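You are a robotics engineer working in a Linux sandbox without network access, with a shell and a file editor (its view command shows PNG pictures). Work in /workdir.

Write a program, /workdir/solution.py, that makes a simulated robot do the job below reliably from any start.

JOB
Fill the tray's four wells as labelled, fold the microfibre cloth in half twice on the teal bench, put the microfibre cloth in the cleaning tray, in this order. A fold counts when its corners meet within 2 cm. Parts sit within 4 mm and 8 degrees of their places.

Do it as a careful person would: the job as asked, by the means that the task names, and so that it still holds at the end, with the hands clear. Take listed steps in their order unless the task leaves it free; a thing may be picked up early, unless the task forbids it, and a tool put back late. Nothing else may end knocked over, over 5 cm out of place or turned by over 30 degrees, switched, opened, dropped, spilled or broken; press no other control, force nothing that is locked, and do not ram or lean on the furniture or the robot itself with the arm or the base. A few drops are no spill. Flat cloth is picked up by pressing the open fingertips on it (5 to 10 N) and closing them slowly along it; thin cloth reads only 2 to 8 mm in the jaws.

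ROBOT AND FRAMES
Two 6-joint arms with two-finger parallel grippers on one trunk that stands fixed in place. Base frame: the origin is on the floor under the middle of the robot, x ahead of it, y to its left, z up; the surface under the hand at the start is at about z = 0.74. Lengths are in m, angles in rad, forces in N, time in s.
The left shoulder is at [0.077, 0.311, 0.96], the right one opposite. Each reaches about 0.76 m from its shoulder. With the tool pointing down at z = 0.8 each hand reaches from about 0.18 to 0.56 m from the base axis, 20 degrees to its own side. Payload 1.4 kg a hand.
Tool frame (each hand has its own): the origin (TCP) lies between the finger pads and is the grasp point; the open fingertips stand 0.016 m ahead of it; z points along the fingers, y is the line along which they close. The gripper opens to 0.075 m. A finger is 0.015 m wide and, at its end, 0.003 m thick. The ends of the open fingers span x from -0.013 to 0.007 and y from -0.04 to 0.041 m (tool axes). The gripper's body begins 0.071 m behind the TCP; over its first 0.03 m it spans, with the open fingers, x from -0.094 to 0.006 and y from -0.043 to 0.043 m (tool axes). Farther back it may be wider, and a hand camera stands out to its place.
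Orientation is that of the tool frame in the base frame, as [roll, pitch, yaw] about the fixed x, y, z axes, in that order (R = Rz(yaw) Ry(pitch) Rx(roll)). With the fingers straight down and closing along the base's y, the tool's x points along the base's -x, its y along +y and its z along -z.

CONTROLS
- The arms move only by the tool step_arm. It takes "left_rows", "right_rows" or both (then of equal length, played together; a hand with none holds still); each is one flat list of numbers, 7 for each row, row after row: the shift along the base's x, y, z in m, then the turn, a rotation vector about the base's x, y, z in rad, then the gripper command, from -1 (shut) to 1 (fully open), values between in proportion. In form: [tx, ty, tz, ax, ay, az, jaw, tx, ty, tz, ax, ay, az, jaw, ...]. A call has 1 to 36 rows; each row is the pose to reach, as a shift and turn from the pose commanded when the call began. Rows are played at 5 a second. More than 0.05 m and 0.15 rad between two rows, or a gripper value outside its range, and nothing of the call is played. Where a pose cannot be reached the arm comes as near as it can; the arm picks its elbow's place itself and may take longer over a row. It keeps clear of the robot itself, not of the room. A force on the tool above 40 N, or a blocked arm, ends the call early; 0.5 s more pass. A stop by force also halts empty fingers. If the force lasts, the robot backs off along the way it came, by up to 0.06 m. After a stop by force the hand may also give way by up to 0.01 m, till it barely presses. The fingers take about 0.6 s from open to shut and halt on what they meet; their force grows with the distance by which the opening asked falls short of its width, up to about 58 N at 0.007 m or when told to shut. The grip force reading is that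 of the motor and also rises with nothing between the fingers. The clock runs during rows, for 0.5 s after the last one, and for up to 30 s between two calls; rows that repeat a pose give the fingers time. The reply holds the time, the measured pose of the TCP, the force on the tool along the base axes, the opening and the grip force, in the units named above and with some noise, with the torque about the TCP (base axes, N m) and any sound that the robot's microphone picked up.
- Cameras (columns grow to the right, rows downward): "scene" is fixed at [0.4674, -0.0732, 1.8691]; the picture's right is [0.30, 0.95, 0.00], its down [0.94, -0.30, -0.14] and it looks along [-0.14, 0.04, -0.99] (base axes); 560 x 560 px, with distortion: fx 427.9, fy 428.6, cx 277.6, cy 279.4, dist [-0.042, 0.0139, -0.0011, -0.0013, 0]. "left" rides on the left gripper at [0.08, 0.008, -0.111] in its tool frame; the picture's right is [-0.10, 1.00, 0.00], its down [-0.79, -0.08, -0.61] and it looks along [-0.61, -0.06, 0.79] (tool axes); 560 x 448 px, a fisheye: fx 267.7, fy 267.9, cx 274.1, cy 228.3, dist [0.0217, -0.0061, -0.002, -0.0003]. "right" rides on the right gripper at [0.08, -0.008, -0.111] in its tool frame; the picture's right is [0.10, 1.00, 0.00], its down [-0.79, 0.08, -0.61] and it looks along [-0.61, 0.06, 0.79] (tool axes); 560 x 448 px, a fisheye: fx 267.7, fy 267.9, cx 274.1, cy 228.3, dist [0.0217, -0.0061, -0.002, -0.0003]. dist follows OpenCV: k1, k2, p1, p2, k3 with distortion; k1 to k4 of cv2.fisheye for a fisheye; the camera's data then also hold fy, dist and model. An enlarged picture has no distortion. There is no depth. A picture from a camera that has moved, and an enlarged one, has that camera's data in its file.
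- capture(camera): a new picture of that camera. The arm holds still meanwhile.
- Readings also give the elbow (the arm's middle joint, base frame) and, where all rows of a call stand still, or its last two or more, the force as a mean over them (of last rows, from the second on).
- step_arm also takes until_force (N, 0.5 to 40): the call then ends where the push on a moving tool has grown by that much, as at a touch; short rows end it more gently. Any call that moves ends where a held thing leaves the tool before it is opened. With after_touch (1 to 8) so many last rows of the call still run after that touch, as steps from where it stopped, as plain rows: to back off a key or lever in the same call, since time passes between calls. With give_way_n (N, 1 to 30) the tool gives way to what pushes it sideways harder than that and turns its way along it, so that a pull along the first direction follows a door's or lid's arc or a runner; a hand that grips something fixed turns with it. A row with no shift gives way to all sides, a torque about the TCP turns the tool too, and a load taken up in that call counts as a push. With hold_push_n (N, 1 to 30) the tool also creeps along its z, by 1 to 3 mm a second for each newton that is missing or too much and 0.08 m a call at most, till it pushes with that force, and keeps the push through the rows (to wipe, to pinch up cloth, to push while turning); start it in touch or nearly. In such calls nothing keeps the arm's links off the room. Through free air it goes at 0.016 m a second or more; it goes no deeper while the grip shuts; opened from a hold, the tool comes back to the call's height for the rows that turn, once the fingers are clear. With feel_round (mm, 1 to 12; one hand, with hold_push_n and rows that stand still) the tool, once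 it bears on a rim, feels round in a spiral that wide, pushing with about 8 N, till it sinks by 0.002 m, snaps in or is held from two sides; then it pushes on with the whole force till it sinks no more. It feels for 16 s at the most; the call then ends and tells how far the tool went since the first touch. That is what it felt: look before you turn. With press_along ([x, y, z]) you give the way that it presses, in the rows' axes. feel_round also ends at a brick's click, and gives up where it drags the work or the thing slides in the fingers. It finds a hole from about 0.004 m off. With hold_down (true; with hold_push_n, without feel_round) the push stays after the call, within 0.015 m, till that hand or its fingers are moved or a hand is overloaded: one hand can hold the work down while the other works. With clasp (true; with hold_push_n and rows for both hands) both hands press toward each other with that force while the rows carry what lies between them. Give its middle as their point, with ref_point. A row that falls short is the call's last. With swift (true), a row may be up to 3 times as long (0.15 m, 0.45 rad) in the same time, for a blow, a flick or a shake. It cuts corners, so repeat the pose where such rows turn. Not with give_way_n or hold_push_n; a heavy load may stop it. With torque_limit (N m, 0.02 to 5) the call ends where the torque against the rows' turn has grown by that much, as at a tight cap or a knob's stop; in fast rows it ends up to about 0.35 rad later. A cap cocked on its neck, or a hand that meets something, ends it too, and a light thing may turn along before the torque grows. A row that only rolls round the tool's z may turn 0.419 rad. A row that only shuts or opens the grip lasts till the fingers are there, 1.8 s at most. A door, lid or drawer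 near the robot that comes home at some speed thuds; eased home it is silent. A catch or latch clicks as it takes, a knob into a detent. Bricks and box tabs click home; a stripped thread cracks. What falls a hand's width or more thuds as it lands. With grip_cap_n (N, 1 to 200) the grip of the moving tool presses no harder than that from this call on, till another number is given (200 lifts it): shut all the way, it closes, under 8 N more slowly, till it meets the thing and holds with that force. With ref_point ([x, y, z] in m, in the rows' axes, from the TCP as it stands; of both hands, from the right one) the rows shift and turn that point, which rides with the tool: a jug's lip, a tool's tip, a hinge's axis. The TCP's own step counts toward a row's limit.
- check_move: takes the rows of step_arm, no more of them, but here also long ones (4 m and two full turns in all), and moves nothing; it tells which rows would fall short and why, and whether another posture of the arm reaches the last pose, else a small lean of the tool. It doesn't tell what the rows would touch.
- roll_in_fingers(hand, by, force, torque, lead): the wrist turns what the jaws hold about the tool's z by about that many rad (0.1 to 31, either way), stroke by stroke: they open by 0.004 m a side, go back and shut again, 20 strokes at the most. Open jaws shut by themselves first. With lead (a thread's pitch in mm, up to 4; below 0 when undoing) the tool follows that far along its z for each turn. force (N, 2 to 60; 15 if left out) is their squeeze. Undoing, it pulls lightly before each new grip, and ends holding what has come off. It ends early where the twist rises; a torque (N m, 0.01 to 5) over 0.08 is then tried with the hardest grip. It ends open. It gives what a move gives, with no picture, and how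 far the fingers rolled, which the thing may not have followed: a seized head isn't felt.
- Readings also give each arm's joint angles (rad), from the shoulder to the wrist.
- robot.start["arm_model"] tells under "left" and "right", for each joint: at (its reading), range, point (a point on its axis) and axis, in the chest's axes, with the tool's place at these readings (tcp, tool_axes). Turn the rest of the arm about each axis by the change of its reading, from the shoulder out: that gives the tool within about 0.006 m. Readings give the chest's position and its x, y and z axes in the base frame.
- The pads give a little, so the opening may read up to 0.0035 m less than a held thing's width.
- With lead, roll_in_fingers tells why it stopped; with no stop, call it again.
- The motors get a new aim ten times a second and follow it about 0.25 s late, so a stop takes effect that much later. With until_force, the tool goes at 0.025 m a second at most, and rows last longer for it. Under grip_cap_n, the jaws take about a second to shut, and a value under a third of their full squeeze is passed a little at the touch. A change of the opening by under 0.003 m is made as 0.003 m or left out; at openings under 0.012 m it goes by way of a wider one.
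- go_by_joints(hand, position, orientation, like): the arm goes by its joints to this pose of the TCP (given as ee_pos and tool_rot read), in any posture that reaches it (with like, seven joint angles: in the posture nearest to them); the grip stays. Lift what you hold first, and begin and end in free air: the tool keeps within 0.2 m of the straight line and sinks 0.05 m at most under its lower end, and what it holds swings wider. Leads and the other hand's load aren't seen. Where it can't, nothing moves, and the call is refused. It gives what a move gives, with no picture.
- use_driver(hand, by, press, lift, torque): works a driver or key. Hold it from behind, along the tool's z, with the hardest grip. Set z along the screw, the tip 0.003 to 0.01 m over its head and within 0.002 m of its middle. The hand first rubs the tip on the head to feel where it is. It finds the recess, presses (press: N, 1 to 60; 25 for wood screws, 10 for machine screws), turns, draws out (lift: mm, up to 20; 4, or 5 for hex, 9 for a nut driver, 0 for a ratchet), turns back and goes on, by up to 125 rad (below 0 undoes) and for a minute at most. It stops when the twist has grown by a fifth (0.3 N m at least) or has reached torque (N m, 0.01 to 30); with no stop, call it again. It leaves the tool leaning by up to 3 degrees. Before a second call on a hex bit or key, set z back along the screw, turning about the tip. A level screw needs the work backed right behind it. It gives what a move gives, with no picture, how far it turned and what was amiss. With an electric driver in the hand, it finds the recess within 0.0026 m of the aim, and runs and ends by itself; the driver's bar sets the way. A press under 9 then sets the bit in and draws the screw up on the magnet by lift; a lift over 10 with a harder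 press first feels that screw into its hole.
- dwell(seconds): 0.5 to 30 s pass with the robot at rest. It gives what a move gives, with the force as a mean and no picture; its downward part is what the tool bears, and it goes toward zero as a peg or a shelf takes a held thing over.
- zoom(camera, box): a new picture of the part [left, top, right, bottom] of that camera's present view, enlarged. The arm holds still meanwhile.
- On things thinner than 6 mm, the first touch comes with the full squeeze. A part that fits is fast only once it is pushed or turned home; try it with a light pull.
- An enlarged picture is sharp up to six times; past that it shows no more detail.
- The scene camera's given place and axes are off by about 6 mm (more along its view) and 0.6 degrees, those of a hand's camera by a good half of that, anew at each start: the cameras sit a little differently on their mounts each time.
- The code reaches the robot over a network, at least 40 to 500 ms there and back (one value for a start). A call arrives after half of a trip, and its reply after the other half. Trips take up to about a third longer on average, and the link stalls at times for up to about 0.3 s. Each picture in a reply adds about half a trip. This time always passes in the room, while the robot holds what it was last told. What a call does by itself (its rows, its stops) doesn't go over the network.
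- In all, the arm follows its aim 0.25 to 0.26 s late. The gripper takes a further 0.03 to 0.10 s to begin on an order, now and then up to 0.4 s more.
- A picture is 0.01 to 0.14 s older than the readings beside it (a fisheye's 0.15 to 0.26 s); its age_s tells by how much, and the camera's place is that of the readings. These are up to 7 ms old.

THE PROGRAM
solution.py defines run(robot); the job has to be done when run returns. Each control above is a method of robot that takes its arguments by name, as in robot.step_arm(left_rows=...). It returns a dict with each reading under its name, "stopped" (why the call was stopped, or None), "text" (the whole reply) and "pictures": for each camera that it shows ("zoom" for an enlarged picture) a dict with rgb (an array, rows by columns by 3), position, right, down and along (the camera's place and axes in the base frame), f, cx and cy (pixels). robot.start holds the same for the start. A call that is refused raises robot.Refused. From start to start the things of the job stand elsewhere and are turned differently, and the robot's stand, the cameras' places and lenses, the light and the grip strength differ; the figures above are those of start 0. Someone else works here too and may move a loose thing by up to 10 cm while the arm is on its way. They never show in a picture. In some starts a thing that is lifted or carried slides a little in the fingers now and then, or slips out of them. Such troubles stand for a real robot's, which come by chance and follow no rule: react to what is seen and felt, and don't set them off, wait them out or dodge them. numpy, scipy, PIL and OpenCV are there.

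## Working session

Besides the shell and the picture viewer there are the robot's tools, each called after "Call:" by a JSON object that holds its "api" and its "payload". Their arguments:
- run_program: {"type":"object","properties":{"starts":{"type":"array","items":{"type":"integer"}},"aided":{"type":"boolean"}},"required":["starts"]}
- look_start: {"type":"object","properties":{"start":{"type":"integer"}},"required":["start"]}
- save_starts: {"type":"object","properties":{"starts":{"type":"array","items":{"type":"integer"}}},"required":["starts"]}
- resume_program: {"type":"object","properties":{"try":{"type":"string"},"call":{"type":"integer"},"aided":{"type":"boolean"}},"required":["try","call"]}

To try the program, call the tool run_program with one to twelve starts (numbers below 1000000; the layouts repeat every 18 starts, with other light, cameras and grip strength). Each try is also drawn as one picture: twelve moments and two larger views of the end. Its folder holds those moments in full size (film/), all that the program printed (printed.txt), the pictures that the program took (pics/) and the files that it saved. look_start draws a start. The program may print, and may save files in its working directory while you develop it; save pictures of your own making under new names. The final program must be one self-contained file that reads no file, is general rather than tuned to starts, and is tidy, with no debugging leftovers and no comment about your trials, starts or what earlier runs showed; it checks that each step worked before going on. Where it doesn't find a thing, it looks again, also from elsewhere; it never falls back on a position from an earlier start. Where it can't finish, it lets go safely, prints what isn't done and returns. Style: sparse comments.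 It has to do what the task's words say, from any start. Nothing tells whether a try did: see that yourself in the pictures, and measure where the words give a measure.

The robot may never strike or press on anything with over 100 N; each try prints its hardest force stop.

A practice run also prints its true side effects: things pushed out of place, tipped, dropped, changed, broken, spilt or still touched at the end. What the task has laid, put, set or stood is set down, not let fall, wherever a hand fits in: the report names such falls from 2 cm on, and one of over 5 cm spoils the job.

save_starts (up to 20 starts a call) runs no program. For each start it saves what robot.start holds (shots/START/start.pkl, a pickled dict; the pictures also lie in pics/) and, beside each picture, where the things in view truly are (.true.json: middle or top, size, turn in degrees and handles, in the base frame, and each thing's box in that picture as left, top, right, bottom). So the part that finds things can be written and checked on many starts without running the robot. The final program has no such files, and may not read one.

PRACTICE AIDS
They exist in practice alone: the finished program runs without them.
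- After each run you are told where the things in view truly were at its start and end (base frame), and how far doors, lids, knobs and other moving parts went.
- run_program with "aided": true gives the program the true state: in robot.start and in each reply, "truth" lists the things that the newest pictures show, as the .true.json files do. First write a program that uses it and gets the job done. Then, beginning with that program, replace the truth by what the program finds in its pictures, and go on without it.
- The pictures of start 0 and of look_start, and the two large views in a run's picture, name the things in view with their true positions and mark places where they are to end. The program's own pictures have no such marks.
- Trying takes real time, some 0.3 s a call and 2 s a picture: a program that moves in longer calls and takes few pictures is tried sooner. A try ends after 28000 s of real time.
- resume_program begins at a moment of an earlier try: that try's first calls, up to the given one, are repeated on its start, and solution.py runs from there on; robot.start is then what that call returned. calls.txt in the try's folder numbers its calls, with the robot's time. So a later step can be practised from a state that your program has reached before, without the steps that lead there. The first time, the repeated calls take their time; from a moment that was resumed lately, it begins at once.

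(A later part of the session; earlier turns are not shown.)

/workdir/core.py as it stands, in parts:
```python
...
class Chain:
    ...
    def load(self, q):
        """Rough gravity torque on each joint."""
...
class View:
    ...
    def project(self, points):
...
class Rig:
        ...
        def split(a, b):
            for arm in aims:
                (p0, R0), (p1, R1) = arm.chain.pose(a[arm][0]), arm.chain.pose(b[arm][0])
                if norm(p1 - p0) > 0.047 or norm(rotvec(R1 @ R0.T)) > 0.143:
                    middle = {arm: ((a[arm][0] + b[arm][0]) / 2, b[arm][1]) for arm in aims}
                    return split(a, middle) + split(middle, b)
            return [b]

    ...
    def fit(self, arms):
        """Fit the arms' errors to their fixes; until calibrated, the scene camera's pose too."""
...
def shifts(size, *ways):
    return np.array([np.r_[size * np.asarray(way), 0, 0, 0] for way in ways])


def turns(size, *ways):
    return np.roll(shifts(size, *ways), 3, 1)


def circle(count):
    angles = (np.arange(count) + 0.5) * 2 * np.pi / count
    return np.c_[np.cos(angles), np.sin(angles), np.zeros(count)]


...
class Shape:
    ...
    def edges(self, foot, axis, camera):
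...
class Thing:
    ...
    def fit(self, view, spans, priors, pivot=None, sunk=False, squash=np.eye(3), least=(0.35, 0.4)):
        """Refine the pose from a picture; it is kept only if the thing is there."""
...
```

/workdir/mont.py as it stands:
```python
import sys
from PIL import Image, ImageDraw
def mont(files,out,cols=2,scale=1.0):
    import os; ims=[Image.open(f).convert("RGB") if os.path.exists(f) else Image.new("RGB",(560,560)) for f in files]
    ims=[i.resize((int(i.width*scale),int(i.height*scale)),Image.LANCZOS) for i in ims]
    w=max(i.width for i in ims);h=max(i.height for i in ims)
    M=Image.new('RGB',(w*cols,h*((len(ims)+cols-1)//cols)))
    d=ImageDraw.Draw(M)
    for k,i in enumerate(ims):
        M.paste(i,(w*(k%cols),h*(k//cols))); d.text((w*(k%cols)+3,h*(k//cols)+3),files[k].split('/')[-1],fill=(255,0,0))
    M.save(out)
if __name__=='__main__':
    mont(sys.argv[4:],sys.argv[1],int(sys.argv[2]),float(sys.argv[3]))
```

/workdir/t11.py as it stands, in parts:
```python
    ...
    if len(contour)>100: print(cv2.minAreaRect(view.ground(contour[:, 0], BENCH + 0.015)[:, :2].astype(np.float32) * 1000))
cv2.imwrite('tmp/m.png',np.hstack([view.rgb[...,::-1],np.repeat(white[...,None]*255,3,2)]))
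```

```bash
cd /workdir && for s in 400 406; do echo "=== $s"; grep -v "^      \|CHECKPOINT" runs/164_start$s/dev.txt | cut -c1-190 | head -60; done
```

```text
=== 400
== swab tube [264 275 779] [0. 0. 1.] true [263 275 779] tilt 0 t 40.3
picked swab tube right open 17.3 grip 27.9 seat [31.2  1.2 45.2] [-34.4  -0.1 -45.8]
settled [ 4.3 -0.5  4.4] tilt [-10.5   1.2] q [0.91 0.55] seat [20.1 -0.  43.6]
bottom [ -1.5   0.3 -24.7] tilt [0.2 0.3] [-0.2  0.   4. ]
  seen [ -1.9   0.6 -24.6] tilt [-0.7  0. ] [0.71 0.37] true [ 459 -295  783] tilt 1
stowed True [-3.2  0.3 -0. ] [0.8  0.87] true [ 459 -295  783] tilt 0
seat [20.3  0.3 43.3] [-34.1  -0.2 -46. ]
== dust brush [323 307 780] [0. 0. 1.] true [322 306 781] tilt 0 t 102.8
picked dust brush left open 23.4 grip 33.7 seat [ 3.4 -1.  44.3] [-11.1   0.7 -56.2]
seat [ 3.3  0.3 45.2] [-11.7  -0.  -56.1]
== dust brush [388   0 780] [0. 0. 1.] true [387  -1 783] tilt 1 t 152.9
picked dust brush right open 23.0 grip 36.1 seat [ 3.7  1.  43.6] [-10.9  -0.5 -56.2]
settled [4.7 0.  4. ] tilt [-7.5  0.1] q [0.79 0.99] seat [ 3.3  0.2 43.7]
bottom [  2.   -0.1 -22.7] tilt [-0.6  0.2] [1.2 0.8 2.2]
  seen [ -0.4  -0.2 -24.2] tilt [3.3 0.3] [0.79 0.95] true [ 458 -252  789] tilt 3
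stowed True [ 1.1 -1.1 -0.6] [0.84 0.95] true [ 460 -252  785] tilt 0
seat [ 6.1 -0.  44.5] [-17.8   0.1 -54.5]
== air blower [396 411 792] [0. 0. 1.] true [396 413 792] tilt 0 t 211.4
picked air blower left open 40.3 grip 25.7 seat [ 5.   3.  37.3] [-11.5  -1.4 -56.1]
seat [-4.7  3.9 51.5] [  3.7  -2.2 -57.1]
== air blower [324  90 792] [0. 0. 1.] true [325  89 793] tilt 1 t 258.0
picked air blower right open 37.4 grip 26.7 seat [16.   9.4 42.7] [-13.4  -0.5 -55.7]
settled [ 3.6 -3.2  3. ] tilt [-4.1  0.4] q [0.48 0.51] seat [30.4  9.3 35.2]
TROUBLE the air blower does not sit in the fingers
== air blower [349 108 792] [0. 0. 1.] true [348 106 793] tilt 0 t 335.8
picked air blower right open 37.8 grip 26.2 seat [12.   8.  41.6] [-12.6   0.4 -55.9]
TROUBLE the air blower does not sit in the fingers
== screen cleaner [246 413 794] [0. 0. 1.] true [246 412 794] tilt 0 t 400.7
picked screen cleaner left open 33.8 grip 34.6 seat [ 7.3 -1.6 59.6] [-10.9  -0.  -56.2]
seat [ 6.1 -0.6 64. ] [-12.1  -0.4 -56. ]
== screen cleaner [385   3 794] [0. 0. 1.] true [385   3 795] tilt 1 t 451.7
picked screen cleaner right open 34.2 grip 37.6 seat [ 9.   1.9 58.6] [-11.   -0.7 -56.2]
settled [ 5.1 -0.2  2.8] tilt [-5.4  0.3] q [0.85 0.73] seat [ 8.3  1.3 58.3]
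bottom [ -0.6   0.7 -22.2] tilt [-0.3 -0.1] [ 0.9 -0.7 -0.2]
  seen [ -0.5   0.7 -22.5] tilt [-0.2 -0.1] [0.78 0.58] true [ 460 -200  801] tilt 0
stowed True [ 2.3  0.6 -0.2] [0.77 0.66] true [ 460 -200  798] tilt 0
seat [ 8.3  1.3 58.5] [-11.2  -1.3 -56.2]
== air blower [366 103 792] [0. 0. 1.] true [365 103 793] tilt 0 t 517.3
picked air blower right open 38.5 grip 26.7 seat [ 3.1  6.4 39.9] [-11.1  -0.5 -56.2]
TROUBLE the air blower does not sit in the fingers
== air blower [374  99 792] [0. 0. 1.] true [373  99 793] tilt 0 t 573.9
picked air blower right open 39.2 grip 26.4 seat [ 4.6 -0.6 39.5] [-11.2   0.4 -56.2]
settled [2.4 4.2 5.1] tilt [-2.3 -3.4] q [0.54 0.7 ] seat [-9.7 -2.2 59.4]
bottom [  1.7   1.2 -25.7] tilt [-0.2 -0.1] [-3.2 -1.7  0.5]
TROUBLE the air blower does not sit in the fingers
== air blower [382  96 792] [0. 0. 1.] true [381  96 793] tilt 0 t 651.4
picked air blower right open 37.8 grip 27.0 seat [ 8.3  0.4 38.4] [-11.9  -0.8 -56. ]
settled [4.3 1.1 4.8] tilt [-3.9 -0.8] q [0.52 0.75] seat [-6.5 -1.4 59.3]
bottom [  5.3   1.9 -26.8] tilt [-1.  -0.3] [-4.2 -1.4  0.2]
  seen [-8.3  0.5 32. ] tilt [26.7  2.4] [0.51 0.28] true [ 470 -139  814] tilt 18
settled [-8.4 -2.9 12.2] tilt [-1.  -0.1] q [0.52 0.5 ] seat [ 9.6 -2.4 -0.6]
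settled [-12.6  -4.4  24.2] tilt [0.7 0.5] q [0.58 0.51] seat [16.2 -3.2 -7.9]
settled [-13.7  -4.2  17.2] tilt [-0.3  0.5] q [0.6  0.52] seat [15.4 -3.1 -4.2]
settled [-13.2  -4.1   2. ] tilt [-1.9  0.9] q [0.57 0.51] seat [15.4 -1.9  1.8]
TROUBLE the tray is no longer where it was
   [447 step_arm t=796.1] ['the right upper arm leant on something, up to 5 N']
   [450 step_arm t=799.0] ['the right upper arm leant on something, up to 5 N']
   [453 step_arm t=801.8] ['the right upper arm leant on something, up to 8 N']
hold.insert()
    ~~~~~~~~~~~^^
=== 406
== swab tube [250 232 779] [0. 0. 1.] true [248 232 779] tilt 0 t 44.7
picked swab tube right open 16.9 grip 27.5 seat [23.2  0.2 48.4] [-27.   -0.2 -50.5]
settled [ 4.8 -0.7  3.8] tilt [-9.2  0.4] q [0.82 0.64] seat [14.5  0.8 44.6]
bottom [ -1.9   0.  -24.4] tilt [ 0.4 -0.2] [-0.8  0.7  5.4]
  seen [  0.4   0.4 -24.3] tilt [-2.1 -0.6] [0.87 0.44] true [ 459 -345  783] tilt 0
stowed True [-3.3 -0.8  1.9] [0.71 0.81] true [ 459 -345  783] tilt 0
seat [12.4  1.4 45.5] [-23.8  -1.  -52.1]
== dust brush [327 336 780] [0. 0. 1.] true [328 337 781] tilt 0 t 109.1
picked dust brush left open 23.8 grip 37.4 seat [ 7.9 -0.1 48.2] [-11.9   0.3 -56. ]
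seat [ 7.4 -0.1 48.8] [-12.4   0.3 -55.9]
== dust brush [359 -17 780] [0. 0. 1.] true [358 -16 782] tilt 0 t 164.1
picked dust brush right open 23.4 grip 37.3 seat [ 6.9  2.1 46.1] [-11.6  -0.3 -56.1]
settled [5.5 0.1 3.5] tilt [-7.8  0.1] q [0.91 0.97] seat [ 7.9  0.3 44.1]
bottom [ -1.1  -0.1 -23.8] tilt [-0.  0.] [0.8 0.5 3.7]
  seen [ -2.   -0.2 -23.8] tilt [0.9 0.1] [0.77 0.95] true [ 459 -302  786] tilt 0
stowed True [-0.4  0.   0.6] [0.79 1.  ] true [ 459 -302  785] tilt 0
seat [ 8.8  0.3 44. ] [-12.5   0.1 -55.9]
== air blower [206 398 792] [0. 0. 1.] true [205 399 792] tilt 0 t 220.3
picked air blower left open 35.3 grip 25.8 seat [-12.1  -1.   35.8] [ 14.2   0.6 -55.5]
seat [-14.7  -0.4  39. ] [ 13.9   0.1 -55.6]
== air blower [377 -46 792] [0. 0. 1.] true [376 -46 793] tilt 0 t 272.1
picked air blower right open 37.4 grip 27.5 seat [ 7.5  4.6 40.2] [-11.8  -1.4 -56. ]
TROUBLE the air blower does not sit in the fingers
== air blower [382 -47 792] [0. 0. 1.] true [379 -46 793] tilt 0 t 321.5
   [180 step_arm t=345.8] ['stopped in row 1 (right hand): the force on the tool passed its limit at 40 N (the readings are from after the stop); the commanded pose is now the measured one']
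picked air blower right open 51.5 grip 0.1 seat [ 5.6  0.9 39.9] [-11.1   0.4 -56.2]
TROUBLE the hand was stopped: stopped in row 1 (right hand): the force on the tool passed its limit at 40 N (the readings are from after the stop); the commanded pose is now the measured one
== screen cleaner [426 350 794] [0. 0. 1.] true [426 351 794] tilt 0 t 369.4
picked screen cleaner left open 33.8 grip 37.7 seat [ 9.2 -2.2 58.2] [-11.2   0.1 -56.2]
TROUBLE the screen cleaner does not sit in the fingers
== screen cleaner [423 355 794] [0. 0. 1.] true [423 355 794] tilt 0 t 423.1
picked screen cleaner left open 33.8 grip 36.9 seat [ 8.4 -0.1 58.3] [-11.2  -0.  -56.2]
seat [ 7.4  0.3 59.5] [-10.4  -0.4 -56.3]
== screen cleaner [343  75 794] [0. 0. 1.] true [342  75 795] tilt 0 t 468.6
picked screen cleaner right open 33.8 grip 33.7 seat [ 7.9 -1.  56.9] [-11.2   0.  -56.2]
settled [5.1 0.8 2.9] tilt [-5.4 -0.7] q [0.89 0.72] seat [ 7.   0.7 53. ]
bottom [ -1.2  -0.1 -24.1] tilt [ 0.3 -0. ] [-1.  -0.5  4.7]
  seen [ -1.2  -0.1 -24.2] tilt [0.5 0.1] [0.84 0.6 ] true [ 460 -250  798] tilt 1
stowed True [-1.3 -0.6  0.4] [0.8  0.63] true [ 459 -250  798] tilt 0
seat [ 7.1  0.6 53.1] [-10.4  -0.5 -56.3]
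== air blower [384 -50 792] [0. 0. 1.] true [382 -49 793] tilt 1 t 540.7
   [288 step_arm t=558.8] ['stopped in row 1 (right hand): the force on the tool passed its limit at 40 N (the readings are from after the stop); the commanded pose is now the measured one']
picked air blower right open 51.8 grip 0.9 seat [ 5.7  0.7 38.8] [-11.5  -0.6 -56.1]
TROUBLE the hand was stopped: stopped in row 1 (right hand): the force on the tool passed its limit at 40 N (the readings are from after the stop); the commanded pose is now the measured one
== air blower [382 -52 792] [0. 0. 1.] true [381 -51 793] tilt 0 t 580.0
   [309 step_arm t=599.3] ['stopped in row 1 (right hand): the force on the tool passed its limit at 40 N (the readings are from after the stop); the commanded pose is now the measured one']
picked air blower right open 52.6 grip 0.6 seat [ 6.8  0.1 39. ] [-11.8  -0.3 -56.1]
TROUBLE the hand was stopped: stopped in row 1 (right hand): the force on the tool passed its limit at 40 N (the readings are from after the stop); the commanded pose is now the measured one
== air blower [384 -37 792] [0. 0. 1.] true [384 -35 795] tilt 6 t 621.6
picked air blower right open 39.6 grip 26.2 seat [ 5.1  0.7 39.3] [-11.   -0.8 -56.2]
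settled [3.3 2.9 4.6] tilt [-3.1 -2.7] q [0.61 0.68] seat [11.3 -1.9 35.8]
bottom [ -4.9  -2.6 -19. ] tilt [0.9 0.1] [-4.6 -0.4  2. ]
TROUBLE the air blower does not sit in the fingers
== air blower [392 -27 792] [0. 0. 1.] true [391 -25 794] tilt 4 t 694.3
picked air blower right open 40.3 grip 25.9 seat [10.7 -1.6 39.2] [-12.4   0.6 -55.9]
settled [4.6 4.2 5.8] tilt [-3.2 -3.3] q [0.56 0.72] seat [ 6.6 -3.1 50.6]
settled [1.5 2.7 4.8] tilt [-2.3 -2.9] q [0.6  0.74] seat [ 0.7 -2.9 54.9]
bottom [ -3.1  -1.6 -16.6] tilt [0.7 0.2] [ 0.  -1.7 11. ]
TROUBLE the air blower does not sit in the fingers
Traceback (most recent call last):
```

```bash
cd /workdir && for r in runs/142_*; do echo "=== $r"; awk '/^== /{f=($2=="air")} f' $r/dev.txt | grep -v "^      \|CHECKPOINT" | cut -c1-130 | head -14; done; ls -d src_bak* ; ls runs/142_start236 | head -30
```

```text
=== runs/142_start226
== air blower [204 397 792] [0. 0. 1.] true [205 399 792] tilt 0 t 262.0
picked air blower left open 36.2 grip 25.4 seat [-0.5  0.7 40.5] [  3.7  -0.1 -57.2]
seat [-2.4  1.1 40.8] [  9.3  -0.6 -56.5]
== air blower [360 -21 792] [0. 0. 1.] true [361 -20 793] tilt 0 t 325.3
picked air blower right open 38.4 grip 26.9 seat [ 8.8  1.2 40.5] [-11.9  -0.2 -56.1]
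settled [3.3 1.5 3.2] tilt [-3.3 -0.7] q [0.4  0.76] seat [-3.9 -2.3 59.9]
bottom [ -5.3  -0.8 -19.8] tilt [0.8 0.2] [-2.4 -1.8  7.1]
  seen [-3.3 -1.  -2.1] tilt [-13.4  -2.2] [0.53 0.82] true [ 446 -195  821] tilt 7
settled [3.3 1.  4.1] tilt [-4.  -1.4] q [0.6  0.82] seat [-0.1 -3.3 48.5]
bottom [ -9.3  -2.4 -11. ] tilt [1.4 0.4] [-1.9 -1.  12.3]
  seen [-29.6  -6.9  10.1] tilt [10.8  3.2] [0.43 0.6 ] true [ 453 -195  819] tilt 11
settled [ 1.5 -0.1  4.5] tilt [-3.9 -0.9] q [0.58 0.78] seat [ 9.1 -1.8 32.3]
bottom [ -0.2   0.3 -12.4] tilt [-0.1 -0.2] [-6.3 -2.5  1.4]
  seen [  9.3   3.2 -21.7] tilt [3.7 0.8] [0.79 0.67] true [ 469 -193  802] tilt 5
=== runs/142_start236
== air blower [345 215 792] [0. 0. 1.] true [344 215 792] tilt 0 t 312.8
picked air blower right open 35.6 grip 26.8 seat [17.7  1.8 33.9] [-27.9  -0.6 -50. ]
settled [3.5 0.4 3.4] tilt [-4.4  0.1] q [0.9  0.84] seat [15.4  0.7 34.9]
bottom [ -0.7  -0.4 -19.8] tilt [0.  0.1] [0.6 0.9 1.4]
  seen [  0.5  -0.5 -19.6] tilt [-0.8  0.4] [0.79 0.77] true [ 460 -243  801] tilt 1
stowed True [ 0.5 -0.5 -0.7] [0.85 1.  ] true [ 459 -243  796] tilt 0
seat [14.3  0.6 35.3] [-26.   -0.9 -51.1]
=== runs/142_start238
== air blower [396 414 792] [0. 0. 1.] true [396 413 792] tilt 0 t 485.5
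picked air blower left open 36.6 grip 26.8 seat [ 4.3  2.3 37.4] [-11.4  -1.3 -56.1]
seat [ 5.9  1.3 35.3] [-14.   -0.8 -55.6]
== air blower [410  -8 792] [0. 0. 1.] true [408  -8 793] tilt 1 t 539.1
picked air blower right open 35.1 grip 28.0 seat [ 4.8  2.7 37.8] [-11.5   0.2 -56.1]
settled [ 1.1 -0.7  2.6] tilt [-4.  -0.9] q [0.81 0.87] seat [ 6.3 -0.7 45.9]
bottom [ -0.8   1.5 -21.3] tilt [0.1 0.1] [-0.1 -0.5  4.1]
  seen [ -7.9  -0.1 -19.7] tilt [4.4 1.1] [0.71 0.86] true [ 452 -143  803] tilt 9
stowed True [ 0.6 -0.1 -0.6] [0.87 0.99] true [ 459 -143  796] tilt 0
seat [12.4 -0.9 41.5] [-26.8   1.  -50.6]
=== runs/142_start240
== air blower [380 306 792] [0. 0. 1.] true [380 306 792] tilt 0 t 255.3
picked air blower left open 35.3 grip 25.4 seat [10.8  0.3 36.1] [-19.7   0.  -53.8]
seat [ 9.3  0.3 36.2] [-17.9   0.1 -54.4]
== air blower [344  -6 792] [0. 0. 1.] true [345  -5 792] tilt 0 t 303.6
picked air blower right open 35.3 grip 26.1 seat [12.2 -0.1 36.3] [-19.6   0.4 -53.8]
settled [ 4.6 -0.1  3. ] tilt [-4.9  0.1] q [0.86 0.85] seat [10.1  0.  37.2]
bottom [ -0.9   0.3 -21.1] tilt [ 0.1 -0.3] [-3.1  0.   1. ]
  seen [ -0.8   0.1 -19.1] tilt [-2.4 -0.4] [0.77 0.63] true [ 609 -243  802] tilt 1
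stowed True [-1.6 -0.3 -0.4] [0.97 0.98] true [ 609 -242  796] tilt 0
seat [ 9.3 -0.1 35.3] [-16.7  -0.3 -54.8]
=== runs/142_start241
== air blower [564 320 792] [0. 0. 1.] true [564 321 792] tilt 0 t 216.7
picked air blower left open 35.3 grip 28.2 seat [ 6.5 -1.4 34. ] [-19.   -0.7 -54.1]
seat [ 1.4 -0.7 42.7] [-25.4  -0.6 -51.4]
== air blower [314  -8 792] [0. 0. 1.] true [314  -7 792] tilt 0 t 267.1
picked air blower right open 35.3 grip 25.6 seat [10.6  0.7 35.7] [-19.9  -0.2 -53.7]
settled [ 2.9 -0.5  5.4] tilt [-3.9  0.5] q [0.81 0.85] seat [ 8.8 -0.2 37.8]
bottom [  0.4   0.4 -15.5] tilt [-0.3  0. ] [-2.7 -0.9  1.7]
  seen [  0.5   0.3 -13.7] tilt [-3.2 -0.1] [0.7  0.65] true [ 558 -193  807] tilt 1
stowed True [-0.8 -0.1 -0.7] [0.89 0.99] true [ 559 -193  796] tilt 0
seat [ 8.2 -0.2 36.2] [-18.3  -0.  -54.3]
=== runs/142_start245
== air blower [444 443 792] [0. 0. 1.] true [444 444 792] tilt 0 t 208.9
picked air blower left open 38.1 grip 26.2 seat [ 4.1  2.6 38.5] [-11.5  -1.2 -56.1]
seat [ 1.1  3.  37.3] [ -1.5  -1.7 -57.3]
== air blower [388 -21 792] [0. 0. 1.] true [388 -21 793] tilt 1 t 253.7
picked air blower right open 38.1 grip 29.2 seat [ 9.8  1.8 37.7] [-12.7   0.7 -55.9]
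settled [2.9 0.3 2.9] tilt [-3.6 -0.3] q [0.38 0.76] seat [-3.9  0.7 59.2]
bottom [-17.4  -7.7 -20. ] tilt [3.3 1.2] [-3.8 -1.9  7.8]
  seen [-2.4 -5.5  6.9] tilt [-17.6  -0.9] [0.48 0.76] true [ 439 -149  822] tilt 14
settled [4.5 0.4 2.4] tilt [-4.3 -0.2] q [0.92 0.9 ] seat [ 5.8 -0.6 40.3]
bottom [  1.1  -0.3 -20.9] tilt [-0.4  0.2] [-0.7 -1.2  0.4]
  seen [  0.9  -0.3 -19.7] tilt [0.4 0. ] [0.76 0.68] true [ 461 -144  800] tilt 2
stowed True [-2.8 -2.7  1.3] [0.98 0.97] true [ 460 -144  796] tilt 0
seat [ 5.7 -0.5 39.1] [-14.3   2.9 -55.4]
=== runs/142_start247
== air blower [429 337 792] [0. 0. 1.] true [428 336 792] tilt 0 t 222.4
picked air blower left open 35.6 grip 28.6 seat [ 3.   0.4 37.9] [-11.   -0.7 -56.2]
seat [ 1.6  0.6 38.4] [ -9.9  -1.4 -56.4]
== air blower [344 -35 792] [0. 0. 1.] true [343 -36 793] tilt 1 t 266.6
picked air blower right open 35.4 grip 27.6 seat [10.   1.9 36.6] [-19.4  -0.8 -53.9]
settled [4.1 0.5 4. ] tilt [-4.4  0.4] q [0.76 0.85] seat [ 7.4 -0.4 36.7]
bottom [  1.4  -0.6 -19.6] tilt [ 0.1 -0.2] [-2.6  0.9  0.6]
  seen [  2.8  -0.6 -18.6] tilt [-2.3 -0.6] [0.66 0.66] true [ 560 -195  802] tilt 1
stowed True [ 0.5 -0.7  0.9] [0.97 0.98] true [ 559 -194  796] tilt 0
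seat [ 5.7 -0.4 36.2] [-16.9  -0.8 -54.7]
=== runs/142_start249
== air blower [670 266 792] [0. 0. 1.] true [669 266 792] tilt 0 t 190.2
picked air blower left open 35.3 grip 26.6 seat [21.4 -0.3 30.7] [-28.5  -0.6 -49.7]
seat [15.3  0.3 33.5] [-25.2  -0.5 -51.4]
== air blower [301   0 792] [0. 0. 1.] true [300   0 792] tilt 0 t 242.5
picked air blower right open 36.3 grip 26.7 seat [ 6.7 -1.  37.7] [-11.8   0.8 -56.1]
settled [3.6 0.6 5.7] tilt [-4.3 -0.9] q [0.86 0.83] seat [ 4.9 -0.8 38.6]
settled [3.9 0.  6.2] tilt [-4.6 -0.1] q [0.85 0.83] seat [ 4.8 -0.7 38.5]
settled [ 4.2 -0.4  6.4] tilt [-4.1  0.1] q [0.83 0.83] seat [ 4.7 -0.6 38.6]
settled [3.6 0.2 6.3] tilt [-4.1 -0.1] q [0.85 0.83] seat [ 4.9 -0.5 38.3]
bottom [  0.   -2.3 -18.4] tilt [-0.  -0.2] [-1.6  0.4  1. ]
  seen [  1.9  -1.8 -18. ] tilt [-1.6 -0.7] [0.75 0.7 ] true [ 561 -295  802] tilt 2
stowed True [-2.1 -1.1  1.5] [0.96 0.97] true [ 559 -294  796] tilt 0
seat [ 3.  -0.2 38.3] [ -8.6   1.6 -56.6]
src_bak156
src_bak160
src_bak163
calls.txt
cp_full.pkl
cp_s0.pkl
cp_s1.pkl
cp_s2.pkl
cp_s3.pkl
cp_s4.pkl
cp_s5.pkl
cp_s6.pkl
cp_s7.pkl
cp_w0.pkl
cp_w1.pkl
cp_w2.pkl
cp_w3.pkl
dev.txt
dump_0_inspect.pkl
dump_1_final.pkl
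film
film.png
in0.png
in1.png
in2.png
in3.png
pics
printed.txt
solution.py
```

```bash
cd /workdir && for s in 401 402; do echo "=== $s"; grep -v "^      \|CHECKPOINT" runs/164_start$s/dev.txt | cut -c1-150 | head -38; done
```

```text
=== 401
== swab tube [481 303 779] [0. 0. 1.] true [479 302 779] tilt 0 t 44.6
picked swab tube left open 17.0 grip 28.7 seat [ 7.3  0.5 53. ] [-11.2   0.2 -56.2]
   [50 step_arm t=76.2] ['heard: thud', 'stopped in row 32 (left hand): the held thing left the tool; the commanded pose is now the measured one']
TROUBLE the swab tube is not in the hand
== swab tube [417 454 779] [0. 0. 1.] true [ 87  94 149] tilt 90 t 88.6
TROUBLE no hand can take the swab tube
== dust brush [453 229 780] [0. 0. 1.] true [452 228 781] tilt 0 t 88.6
picked dust brush left open 23.6 grip 35.2 seat [ 5.9  0.4 45.6] [-11.4  -0.4 -56.2]
seat [ 5.1  0.7 44.8] [-10.7   0.2 -56.3]
== dust brush [301   2 780] [0. 0. 1.] true [300   1 781] tilt 0 t 191.7
picked dust brush right open 23.8 grip 35.1 seat [13.5 -0.8 46.9] [-20.6   0.2 -53.5]
settled [3.5 0.9 4.8] tilt [-6.6 -1. ] q [0.79 0.98] seat [13.3 -0.1 44.7]
bottom [ -1.7  -0.4 -22.8] tilt [0.3 0.3] [-3.1  0.2  3.1]
  seen [ -1.9  -0.8 -26.3] tilt [5.2 1.3] [0.78 0.94] true [ 559 -302  786] tilt 0
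stowed True [-1.7 -0.1  1.5] [0.86 0.93] true [ 560 -302  785] tilt 0
seat [14.8 -0.5 47.9] [-25.2   0.7 -51.4]
== air blower [616 304 792] [0. 0. 1.] true [613 305 792] tilt 0 t 264.6
picked air blower left open 35.4 grip 25.5 seat [10.6  0.7 36.8] [-19.5  -0.1 -53.9]
seat [ 9.1  0.9 37.1] [-17.8  -0.4 -54.5]
== air blower [300  -2 792] [0. 0. 1.] true [300  -3 792] tilt 0 t 325.4
picked air blower right open 35.2 grip 27.6 seat [10.7 -0.2 35.4] [-20.6   0.3 -53.5]
settled [5.9 0.9 3.6] tilt [-4.4 -0.4] q [0.84 0.84] seat [ 7.7 -0.  35.3]
bottom [ -0.1  -0.2 -16.4] tilt [-0.  0.] [-3.7 -2.1  0.4]
  seen [  1.5   0.1 -16.2] tilt [-1.3 -0.2] [0.81 0.65] true [ 560 -193  803] tilt 2
stowed True [-1.7 -0.1  0.9] [0.95 0.98] true [ 559 -193  796] tilt 0
seat [ 6.1  0.2 35.6] [-17.1  -0.4 -54.7]
== screen cleaner [429 417 794] [0. 0. 1.] true [427 417 794] tilt 0 t 399.6
picked screen cleaner left open 34.0 grip 35.2 seat [ 9.2  0.5 59. ] [-11.3  -0.2 -56.2]
TROUBLE the screen cleaner does not sit in the fingers
== screen cleaner [427 410 794] [0. 0. 1.] true [423 410 794] tilt 0 t 464.1
picked screen cleaner left open 34.0 grip 35.0 seat [ 8.   0.3 57.3] [-11.1   0.1 -56.2]
seat [ 8.3  0.9 69.1] [ -9.3  -0.1 -56.5]
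== screen cleaner [299  -1 794] [0. 0. 1.] true [298  -1 794] tilt 0 t 520.8
picked screen cleaner right open 33.8 grip 34.8 seat [16.9 -1.5 55.5] [-19.6   0.2 -53.8]
settled [3.4 0.2 3.7] tilt [-4.3 -0.6] q [0.9  0.61] seat [15.9  0.5 54.7]
bottom [  0.5   0.2 -22.3] tilt [-0.1  0. ] [-0.3 -0.9  0.6]
  seen [  0.2   0.  -22.5] tilt [0.2 0.2] [0.85 0.49] true [ 560 -250  799] tilt 1
stowed True [ 0.3  0.8 -0.5] [0.83 0.71] true [ 560 -250  798] tilt 0
=== 402
== swab tube [419 186 779] [0. 0. 1.] true [420 187 779] tilt 0 t 49.8
picked swab tube right open 17.1 grip 32.4 seat [25.1  0.1 49.2] [-27.5  -0.2 -50.3]
settled [ 5.1 -1.5  4.4] tilt [-9.6  2. ] q [0.92 0.7 ] seat [18.7  0.2 49.9]
bottom [ -1.8   0.4 -24.5] tilt [ 0.5 -0. ] [0.4 0.7 5.3]
  seen [  1.3   0.3 -24.2] tilt [-3.   0.1] [0.85 0.48] true [ 609 -395  783] tilt 0
stowed True [-2.9  0.1  2.3] [0.74 0.77] true [ 610 -395  783] tilt 0
seat [15.8  0.4 51.2] [-24.6  -0.5 -51.7]
== dust brush [710 327 780] [0. 0. 1.] true [710 327 781] tilt 0 t 126.1
picked dust brush left open 24.3 grip 36.7 seat [29.1 -1.2 32.7] [-40.8   0.1 -40.3]
seat [28.9 -1.3 31. ] [-39.7   0.8 -41.3]
== dust brush [290 -67 780] [0. 0. 1.] true [351  -6 781] tilt 0 t 180.0
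(0.18681318681318682, np.float64(0.0800003193666879)) true [351  -6 781] tilt 0
TROUBLE the dust brush is no longer where it was
== dust brush [ 290 -121  780] [0. 0. 1.] true [351  -6 781] tilt 0 t 206.8
(0.32222222222222224, np.float64(0.1024431883245549)) true [351  -6 781] tilt 0
TROUBLE the dust brush is no longer where it was
== air blower [378 303 792] [0. 0. 1.] true [380 306 792] tilt 0 t 232.8
picked air blower left open 37.2 grip 27.4 seat [ 2.9  0.7 38.1] [-11.1  -0.3 -56.2]
   [139 step_arm t=278.6] ['heard: thud']
seat [ 0.7  1.  40.8] [ -6.   -0.4 -57. ]
== air blower [399 -76 762] [ 0.92 -0.38  0.  ] true [399 -74 761] tilt 91 t 292.1
   [146 check_move t=292.1] ['right hand would fall short: row 21, 22 (row 21: joint 6 at its end (1 is at the shoulder); short by 0.004 m and 2.95 ra
   [147 check_move t=292.1] ['right hand would fall short: row 21, 22 (row 21: joint 6 at its end (1 is at the shoulder); short by 0.004 m and 2.95 ra
   [148 check_move t=292.1] ['right hand would fall short: row 22, 23, 24 (row 22: joint 6 at its end (1 is at the shoulder); short by 0.005 m and 2.9
   [149 check_move t=292.1] ['left hand would fall short: row 17, 18 (row 17: joint 6 at its end (1 is at the shoulder); short by 0.005 m and 3.019 ra
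   [150 check_move t=292.1] ['left hand would fall short: row 17, 18 (row 17: joint 6 at its end (1 is at the shoulder); short by 0.004 m and 3.019 ra
   [151 check_move t=292.1] ['right hand would fall short: row 21, 22 (row 21: joint 6 at its end (1 is at the shoulder); short by 0.007 m and 3.002 r
   [152 check_move t=292.1] ['right hand would fall short: row 21, 22 (row 21: joint 6 at its end (1 is at the shoulder); short by 0.006 m and 3.002 r
   [153 check_move t=292.1] ['right hand would fall short: row 21, 22 (row 21: joint 6 at its end (1 is at the shoulder); short by 0.006 m and 3.002 r
   [154 check_move t=292.1] ['left hand would fall short: row 17, 18 (row 17: joint 6 at its end (1 is at the shoulder); short by 0.006 m and 2.95 rad
   [155 check_move t=292.1] ['left hand would fall short: row 17, 18 (row 17: joint 6 at its end (1 is at the shoulder); short by 0.006 m and 2.967 ra
   [156 check_move t=292.1] ['right hand would fall short: row 21, 22 (row 21: joint 6 at its end (1 is at the shoulder); short by 0.003 m and 2.845 r
   [157 check_move t=292.1] ['right hand would fall short: row 21, 22 (row 21: joint 6 at its end (1 is at the shoulder); short by 0.004 m and 2.845 r
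   [158 check_move t=292.1] ['right hand would fall short: row 22, 23, 24 (row 22: joint 6 at its end (1 is at the shoulder); short by 0.003 m and 2.8
   [159 check_move t=292.1] ['left hand would fall short: row 17, 18 (row 17: joint 6 at its end (1 is at the shoulder); short by 0.003 m and 3.002 ra
   [160 check_move t=292.1] ['right hand would fall short: row 21, 22 (row 21: joint 6 at its end (1 is at the shoulder); short by 0.003 m and 2.845 r
   [161 check_move t=292.1] ['right hand would fall short: row 21, 22 (row 21: joint 6 at its end (1 is at the shoulder); short by 0.003 m and 2.845 r
   [162 check_move t=292.1] ['right hand would fall short: row 22, 23, 24 (row 22: joint 6 at its end (1 is at the shoulder); short by 0.004 m and 2.8
```

```bash
cd /workdir && ls runs/164_*/dump_* && cat > t20.py <<'EOF'
from core import *
import pickle,glob,sys
ims=[]
for f in sorted(glob.glob(sys.argv[1])):
    view,th,(p,R),op,sunk=pickle.load(open(f,'rb'))
    im=view.rgb.copy()
    pts,_,_=th.shape.edges(th.foot,th.axis,view.p)
    for u in view.project(pts)[::3]: cv2.circle(im,tuple(int(k) for k in u),1,(0,0,255),-1)
    im=cv2.resize(im,None,fx=330/max(im.shape),fy=330/max(im.shape),interpolation=cv2.INTER_AREA); c=np.zeros((330,330,3),np.uint8); c[:im.shape[0],:im.shape[1]]=im
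    cv2.putText(c,f.split('start')[1][:10]+' %.1f'%(op*1e3),(2,14),0,0.5,(255,255,0)); ims.append(c)
while len(ims)%4: ims.append(0*ims[0])
cv2.imwrite('tmp/m.png',np.vstack([np.hstack(ims[i:i+4]) for i in range(0,len(ims),4)])[...,::-1])
EOF
python t20.py 'runs/164_*/dump_*inspect*'
```

```text
runs/164_start400/dump_0_inspect.pkl
runs/164_start400/dump_1_inspect.pkl
runs/164_start400/dump_2_inspect.pkl
runs/164_start400/dump_3_inspect.pkl
runs/164_start401/dump_0_inspect.pkl
runs/164_start402/dump_0_rest.pkl
runs/164_start402/dump_1_rest.pkl
runs/164_start402/dump_2_rest.pkl
runs/164_start402/dump_3_rest.pkl
runs/164_start402/dump_4_rest.pkl
runs/164_start402/dump_5_rest.pkl
runs/164_start406/dump_0_inspect.pkl
runs/164_start406/dump_1_inspect.pkl
runs/164_start406/dump_2_inspect.pkl
runs/164_start406/dump_3_inspect.pkl
```

View /workdir/tmp/m.png

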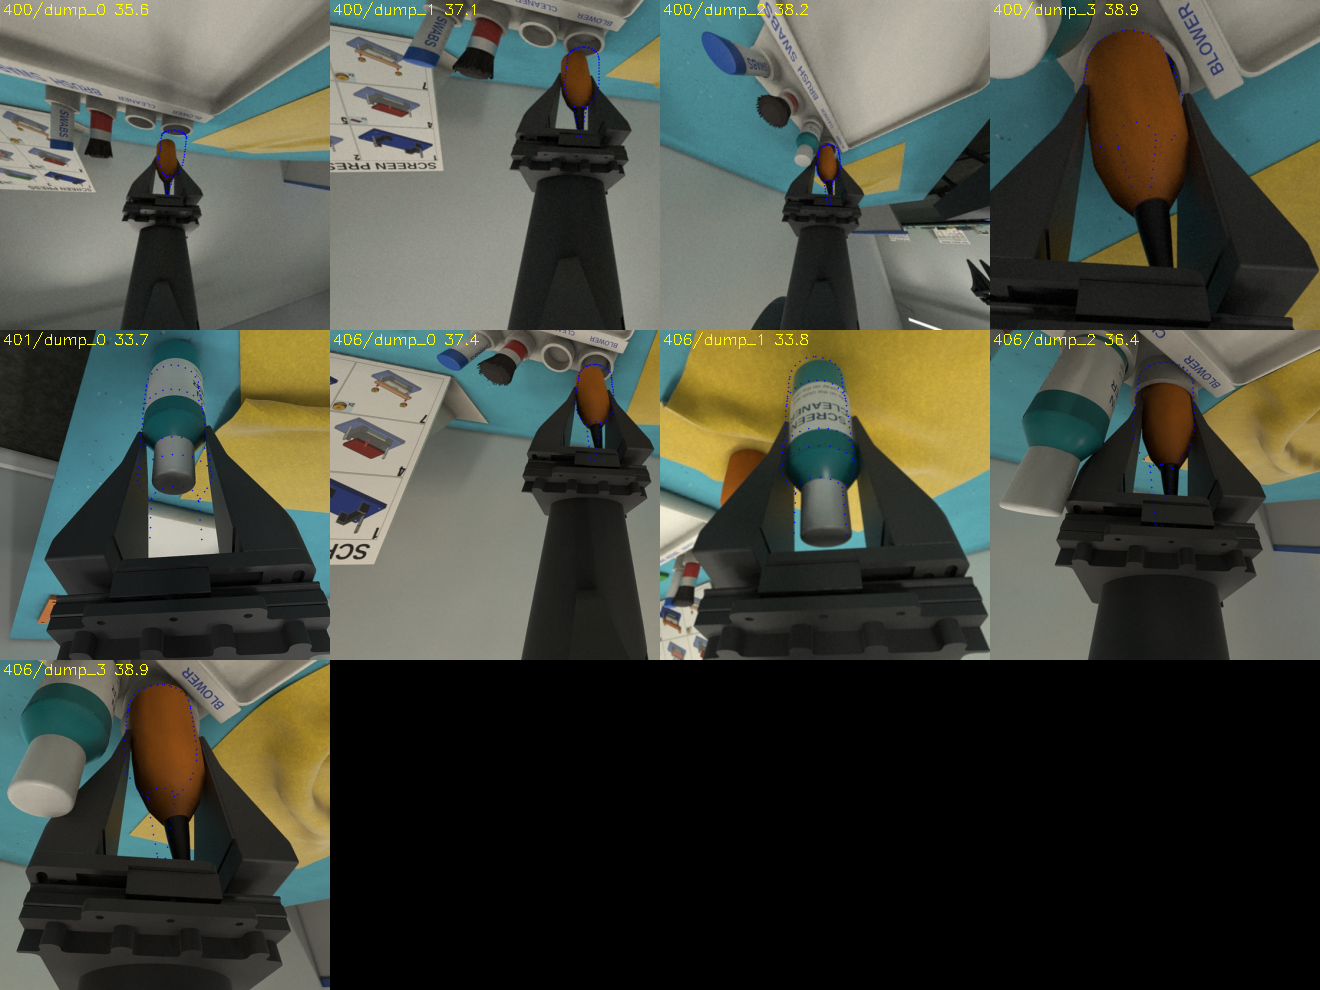

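```bash
cd /workdir && cat src/40_fit.py | sed -n 1,155p && cat > t21.py <<'EOF'
from core import *
import pickle,glob,sys
for f in ['runs/164_start401/dump_0_inspect.pkl','runs/164_start406/dump_1_inspect.pkl']:
    view,th,(p,R),op,sunk=pickle.load(open(f,'rb'))
    across=np.cross(R[:,1],th.axis)
    priors = np.vstack([shifts(0.005, across, th.axis), shifts(0.0007, R[:, 1]), turns(0.1, R[:, 1]), turns(0.015, across)])
    for span in (0.006,0.018,0.04):
        t=copy.copy(th)
        spans = np.vstack([shifts(span / 2, across), shifts(span, th.axis), turns(min(15 * span, 0.5), R[:, 1])])
        t.fit(view,spans,priors,p,sunk,np.eye(3),(0,0)); print(f[-30:],span,np.round(t.quality,2),np.round((t.foot-p)@R*1e3,1),np.round(np.degrees(t.axis@R),1))
EOF
python t21.py; grep -n "CHECKPOINT s" runs/164_start402/dev.txt | head -4; ls runs/164_start402/pics | sed -n 1,400p | grep zoom | tr '\n' ' ' | cut -c1-900
```

```text
# ---------------------------------------------------------------- fitting outlines

def snap(view, edges, pivot, spans, priors):
    """Shift and turn (about pivot) that lay model edges on the picture's edges, and the share that lie on one.

    Edges are points, tangents and signs (which side is brighter, or 0). Spans are the motions searched widely,
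    priors those that are then refined, each as rows of shift and turn.
    """
    points, tangents, signs = edges
    pixels = view.project(points)
    keep = view.inside(pixels, 3)
    if keep.sum() < 30:
        return np.zeros(6), 0.0
    points, tangents, signs, pixels = points[keep], tangents[keep], signs[keep], pixels[keep]
    along = unit(view.project(points + 1e-4 * tangents) - pixels)
    normal = along[:, ::-1] * [1, -1]
    G = np.stack([((view.project(points + 1e-4 * e) - pixels) * normal).sum(1) / 1e-4 for e in np.eye(3)], 1)
    J = np.hstack([G, np.cross(points - pivot, G)])
    reach = int(min(np.abs(J @ spans.T).sum(1).max(), 150)) + 8
    offsets = np.arange(-reach, reach + 1)
    image = cv2.GaussianBlur(np.log(view.rgb.astype(np.float32) + 12), (0, 0), 0.9)
    lines = pixels[:, None] + offsets[:, None] * normal[:, None]
    slope = np.gradient(sum(sample(image, lines + k * along[:, None]) for k in (-1.5, 0, 1.5)) / 3, axis=1)
    size = np.where(signs[:, None] == 0, norm(slope), np.maximum(signs[:, None] * slope.sum(2), 0) / np.sqrt(3))
    strength = size / (size + 0.05)
    strength -= ndimage.uniform_filter1d(strength, 15)
    rows = np.arange(len(points))

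    ticks = np.array([np.linspace(-1, 1, {1: 81, 2: 41, 3: 15}.get(len(spans), 9))] * len(spans))
    grid = np.stack(np.meshgrid(*ticks), -1).reshape(-1, len(spans)) @ spans
    step = np.abs(J @ spans.T).mean(0).max() * (ticks[0, 1] - ticks[0, 0])
    x = np.zeros(6)
    for scale in (1, 0.25, 0.06):
        wide = ndimage.maximum_filter1d(strength, 2 * int(step * scale / 2) + 1)
        trials = x + scale * grid
        index = np.clip(np.rint(trials @ J.T).astype(int) + reach, 0, 2 * reach)
        x = trials[ndimage.uniform_filter1d(wide, 3)[rows, index].sum(1).argmax()]

    A = J @ priors.T
    for window in (4, 3, 2, 2):
        guess = J @ x
        near = np.abs(offsets - guess[:, None]) <= window
        k = np.clip(np.where(near, size, -1).argmax(1), 1, 2 * reach - 1)
        a, b, c = size[rows, k - 1], size[rows, k], size[rows, k + 1]
        miss = offsets[k] + np.clip(0.5 * (c - a) / (2 * b - a - c + 1e-9), -0.5, 0.5) - guess
        seen = (b >= a) & (b >= c) & (strength[rows, k] > 0.08)
        w = 0.2 * seen / (1 + miss ** 2)
        known = np.linalg.lstsq(priors.T, x, rcond=None)[0]
        x = x + np.linalg.solve(A.T @ (A * w[:, None]) + np.eye(len(priors)), A.T @ (w * miss) - known) @ priors
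    return x, float(np.mean(seen & (np.abs(miss) < 1.5)))


def shifts(size, *ways):
    return np.array([np.r_[size * np.asarray(way), 0, 0, 0] for way in ways])


def turns(size, *ways):
    return np.roll(shifts(size, *ways), 3, 1)


def circle(count):
    angles = (np.arange(count) + 0.5) * 2 * np.pi / count
    return np.c_[np.cos(angles), np.sin(angles), np.zeros(count)]


def colours(rgb):
    """Masks by colour, after balancing the picture on the bench's teal."""
    bench = teal(rgb)
    r, g, b = image = channels(rgb)
    if bench.mean() > 0.02:
        r, g, b = image * (np.array([70, 125, 140]) / np.percentile(image[:, bench], 60, axis=1))[:, None, None]
    top, low = np.maximum(np.maximum(r, g), b), np.minimum(np.minimum(r, g), b)
    return dict(orange=(r > 1.4 * g) & (g > 1.45 * b), red=(r > 1.35 * g) & (g <= 1.45 * b) & (r > 1.35 * b),
                blue=(b > 1.4 * g) & (b > 1.5 * r), white=(low > 0.62 * top) & (top > 62) & (r > 0.72 * g),
                black=(top < 66) & (low > 0.45 * top), green=(r < 0.5 * g) & (b < 1.3 * g))


class Shape:
    """A turned body: rows of height, radius (mm), whether a line shows there, and the colour from there up."""

    def __init__(self, *rows):
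        self.z, self.r = np.array([row[:2] for row in rows]).T / 1000
        self.rows, self.marked = rows, [row[2] for row in rows]
        self.height, self.widest = self.z[-1], self.r.max()
        profile = np.array([[0, 0], *zip(self.z, self.r), [self.height, 0]])
        paints = [rows[0][3], *(row[3] for row in rows)]
        patches = []
        for a, b, paint in zip(profile, profile[1:], paints):
            count = int(norm(b - a) / 0.007) + 1
            dz, dr = unit(b - a)
            for z, r in a + (b - a) * (np.arange(count)[:, None] + 0.5) / count:
                patches += [(r * way + z * UP, dz * way - dr * UP, r * norm(b - a) / count, paint)
                            for way in circle(12) if paint]
        self.points, self.normals, self.areas, self.paints = map(np.array, zip(*patches))

    def above(self, z):
        """The part of the body over a height."""
        below = [row for row in self.rows if row[0] <= 1000 * z]
        return Shape((1000 * z, 1000 * self.radius(z), 0, below[-1][3]), *self.rows[len(below):])

    def radius(self, z):
        return np.interp(z, self.z, self.r)

    def distance(self, points, foot, axis):
        z = (points - foot) @ axis
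        aside = norm(points - foot - z[..., None] * axis) - self.radius(z)
        return np.maximum(aside, np.maximum(z - self.height, -z))

    def hides(self, points, foot, axis, camera):
        march = points[:, None] + unit(camera - points)[:, None] * np.arange(0.002, 0.16, 0.002)[:, None]
        return (self.distance(march, foot, axis) < -0.0002).any(1)

    def edges(self, foot, axis, camera):
        x = unit(np.cross(np.cross(axis, camera - foot + 1e-6), axis))
        R = np.array([x, np.cross(axis, x), axis]).T
        eye = (camera - foot) @ R
        points, tangents = [], []
        for z, r, marked in zip(self.z, self.r, self.marked):
            if marked:
                ring = circle(int(2 * np.pi * r / 0.0015))
                points += list(r * ring + z * UP)
                tangents += list(np.cross(UP, ring))
        for z in np.arange(self.z[0] + 0.001, self.height, 0.0015):
            r = self.radius(z)
            flare = (self.radius(z + 1e-4) - r) / 1e-4
            cos = (r + flare * (eye[2] - z)) / max(eye[0], 1e-6)
            for sin in np.sqrt(1 - cos ** 2) * np.array([1, -1]) if abs(cos) < 0.95 else ():
                points.append([r * cos, r * sin, z])
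                tangents.append([flare * cos, flare * sin, 1])
        points, tangents = foot + np.array(points) @ R.T, np.array(tangents) @ R.T
        keep = ~self.hides(points, foot, axis, camera)
        return points[keep], tangents[keep], np.zeros(keep.sum())

    def likeness(self, view, masks, feet, axis, strict=False, blending=('green',)):
        """How well the picture's colours match the body at each of these feet, and end at its outline."""
        x = unit(np.cross(axis, [0.6, 0.7, 0.3]))
        R = np.array([x, np.cross(axis, x), axis]).T
        points, normals = feet[:, None] + self.points @ R.T, self.normals @ R.T
        facing = (unit(view.p - points) * normals).sum(-1)
        names, paint = np.unique(self.paints, return_inverse=True)
        layers = np.array([masks[name] for name in names])

        def share(places, weights):
            pixels = np.rint(view.project(places)).astype(int)
            inside = view.inside(pixels)
            x, y = np.moveaxis(pixels * inside[..., None], -1, 0)
            counted = 0.25 * weights.sum(1) + 0.75 * (weights * inside).sum(1)
            return (layers[paint, y, x] * weights * inside).sum(1) / (counted + 1e-12)

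        shown = np.maximum(facing, 0) * self.areas
        rim = np.maximum(0.3 - np.abs(facing), 1e-6) * self.areas * ~np.isin(self.paints, blending)
        score = share(points, shown) - 0.5 * share(points + 0.005 * normals, rim)
        for part in (shown * (paint == i) for i in range(len(names) if strict else 0)):
            score -= 0.5 * (part.sum(1) > 0.1 * shown.sum(1)) * (share(points, part) < 0.15)
        return score
64_start401/dump_0_inspect.pkl 0.006 [0.32 0.12] [ 4.3  0.6 54.2] [ -5.   -0.1 -57.1]
64_start401/dump_0_inspect.pkl 0.018 [0.37 0.12] [ 6.1  1.1 53.4] [ -7.5  -0.6 -56.8]
64_start401/dump_0_inspect.pkl 0.04 [0.3  0.13] [ 4.1  0.7 53. ] [ -4.   -0.1 -57.2]
64_start406/dump_1_inspect.pkl 0.006 [0.37 0.76] [ 3.8 -1.  67.2] [ -8.5  -0.9 -56.7]
64_start406/dump_1_inspect.pkl 0.018 [0.39 0.78] [ 4.9 -1.8 66.5] [-13.2   0.2 -55.8]
64_start406/dump_1_inspect.pkl 0.04 [0.38 0.81] [ 4.7 -2.  70.6] [-15.2   0.  -55.3]
2:CHECKPOINT s0 call 38 t 49.8
14:CHECKPOINT s1 call 74 t 126.1
18:CHECKPOINT s2 call 98 t 180.0
22:CHECKPOINT s3 call 108 t 206.8
004_zoom.json 004_zoom.png 005_zoom.json 005_zoom.png 006_zoom.json 006_zoom.png 007_zoom.json 007_zoom.png 008_zoom.json 008_zoom.png 009_zoom.json 009_zoom.png 015_zoom.json 015_zoom.png 018_zoom.json 018_zoom.png 021_zoom.json 021_zoom.png 024_zoom.json 024_zoom.png 027_zoom.json 027_zoom.png 030_zoom.json 030_zoom.png 035_zoom.json 035_zoom.png 044_zoom.json 044_zoom.png 045_zoom.json 045_zoom.png 046_zoom.json 046_zoom.png 052_zoom.json 052_zoom.png 054_zoom.json 054_zoom.png 068_zoom.json 068_zoom.png 072_zoom.json 072_zoom.png 083_zoom.json 083_zoom.png 089_zoom.json 089_zoom.png 093_zoom.json 093_zoom.png 094_zoom.json 094_zoom.png 099_zoom.json 099_zoom.png 102_zoom.json 102_zoom.png 112_zoom.json 112_zoom.png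 123_zoom.json 123_zoom.png 128_zoom.json 128_zoom.png 134_zoom.json 134_zoom.png 135_zoom.json 135_zoom.png 140_zoom.json 140_zoom.png 147_zoom.json 147_zoom.png 148_zoom.
```

```bash
cd /workdir && sed -n 96,104p runs/164_start402/calls.txt | cut -c1-160; ls runs/164_start402/pics | sed -n '/^134/,/^160/p' | grep png | tr '\n' ' '; python mont.py tmp/m.png 3 0.75 runs/164_start402/pics/140_zoom.png runs/164_start402/pics/147_zoom.png runs/164_start402/pics/148_zoom.png
```

```text
96 173.6 s step_arm
97 180.0 s step_arm
98 180.3 s zoom
99 189.0 s check_move
100 195.6 s step_arm
101 195.9 s capture
102 196.4 s zoom
103 198.5 s step_arm
104 200.3 s step_arm
134_zoom.png 135_zoom.png 139_right.png 140_zoom.png 146_scene.png 147_zoom.png 148_zoom.png 149_zoom.png 153_left.png 154_zoom.png 156_zoom.png 163_zoom.png 176_zoom.png 177_zoom.png 200_scene.png 201_zoom.png 202_zoom.png 203_zoom.png 223_scene.png 224_zoom.png 225_zoom.png 226_zoom.png 229_left.png 230_zoom.png 232_zoom.png 240_zoom.png 252_zoom.png 256_right.png 257_zoom.png 259_zoom.png 266_right.png 267_zoom.png 272_zoom.png 283_zoom.png 286_zoom.png 294_zoom.png 296_zoom.png 303_zoom.png 308_zoom.png 311_zoom.png 315_right.png 316_zoom.png 320_scene.png 321_zoom.png 322_zoom.png 325_right.png 326_zoom.png 330_scene.png 331_zoom.png 332_zoom.png 333_zoom.png 353_scene.png 354_zoom.png 355_zoom.png 356_zoom.png 374_scene.png 375_zoom.png 376_zoom.png 379_right.png 380_zoom.png 385_scene.png 386_zoom.png 387_zoom.png 390_right.png 391_zoom.png 396_scene.png 397_zoom.png 398_zoom.png 399_zoom.png 417_scene.png 418_zoom.png 419_zoom.png 420_zoom.png 439_scene.png 440_zoom.png 
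```

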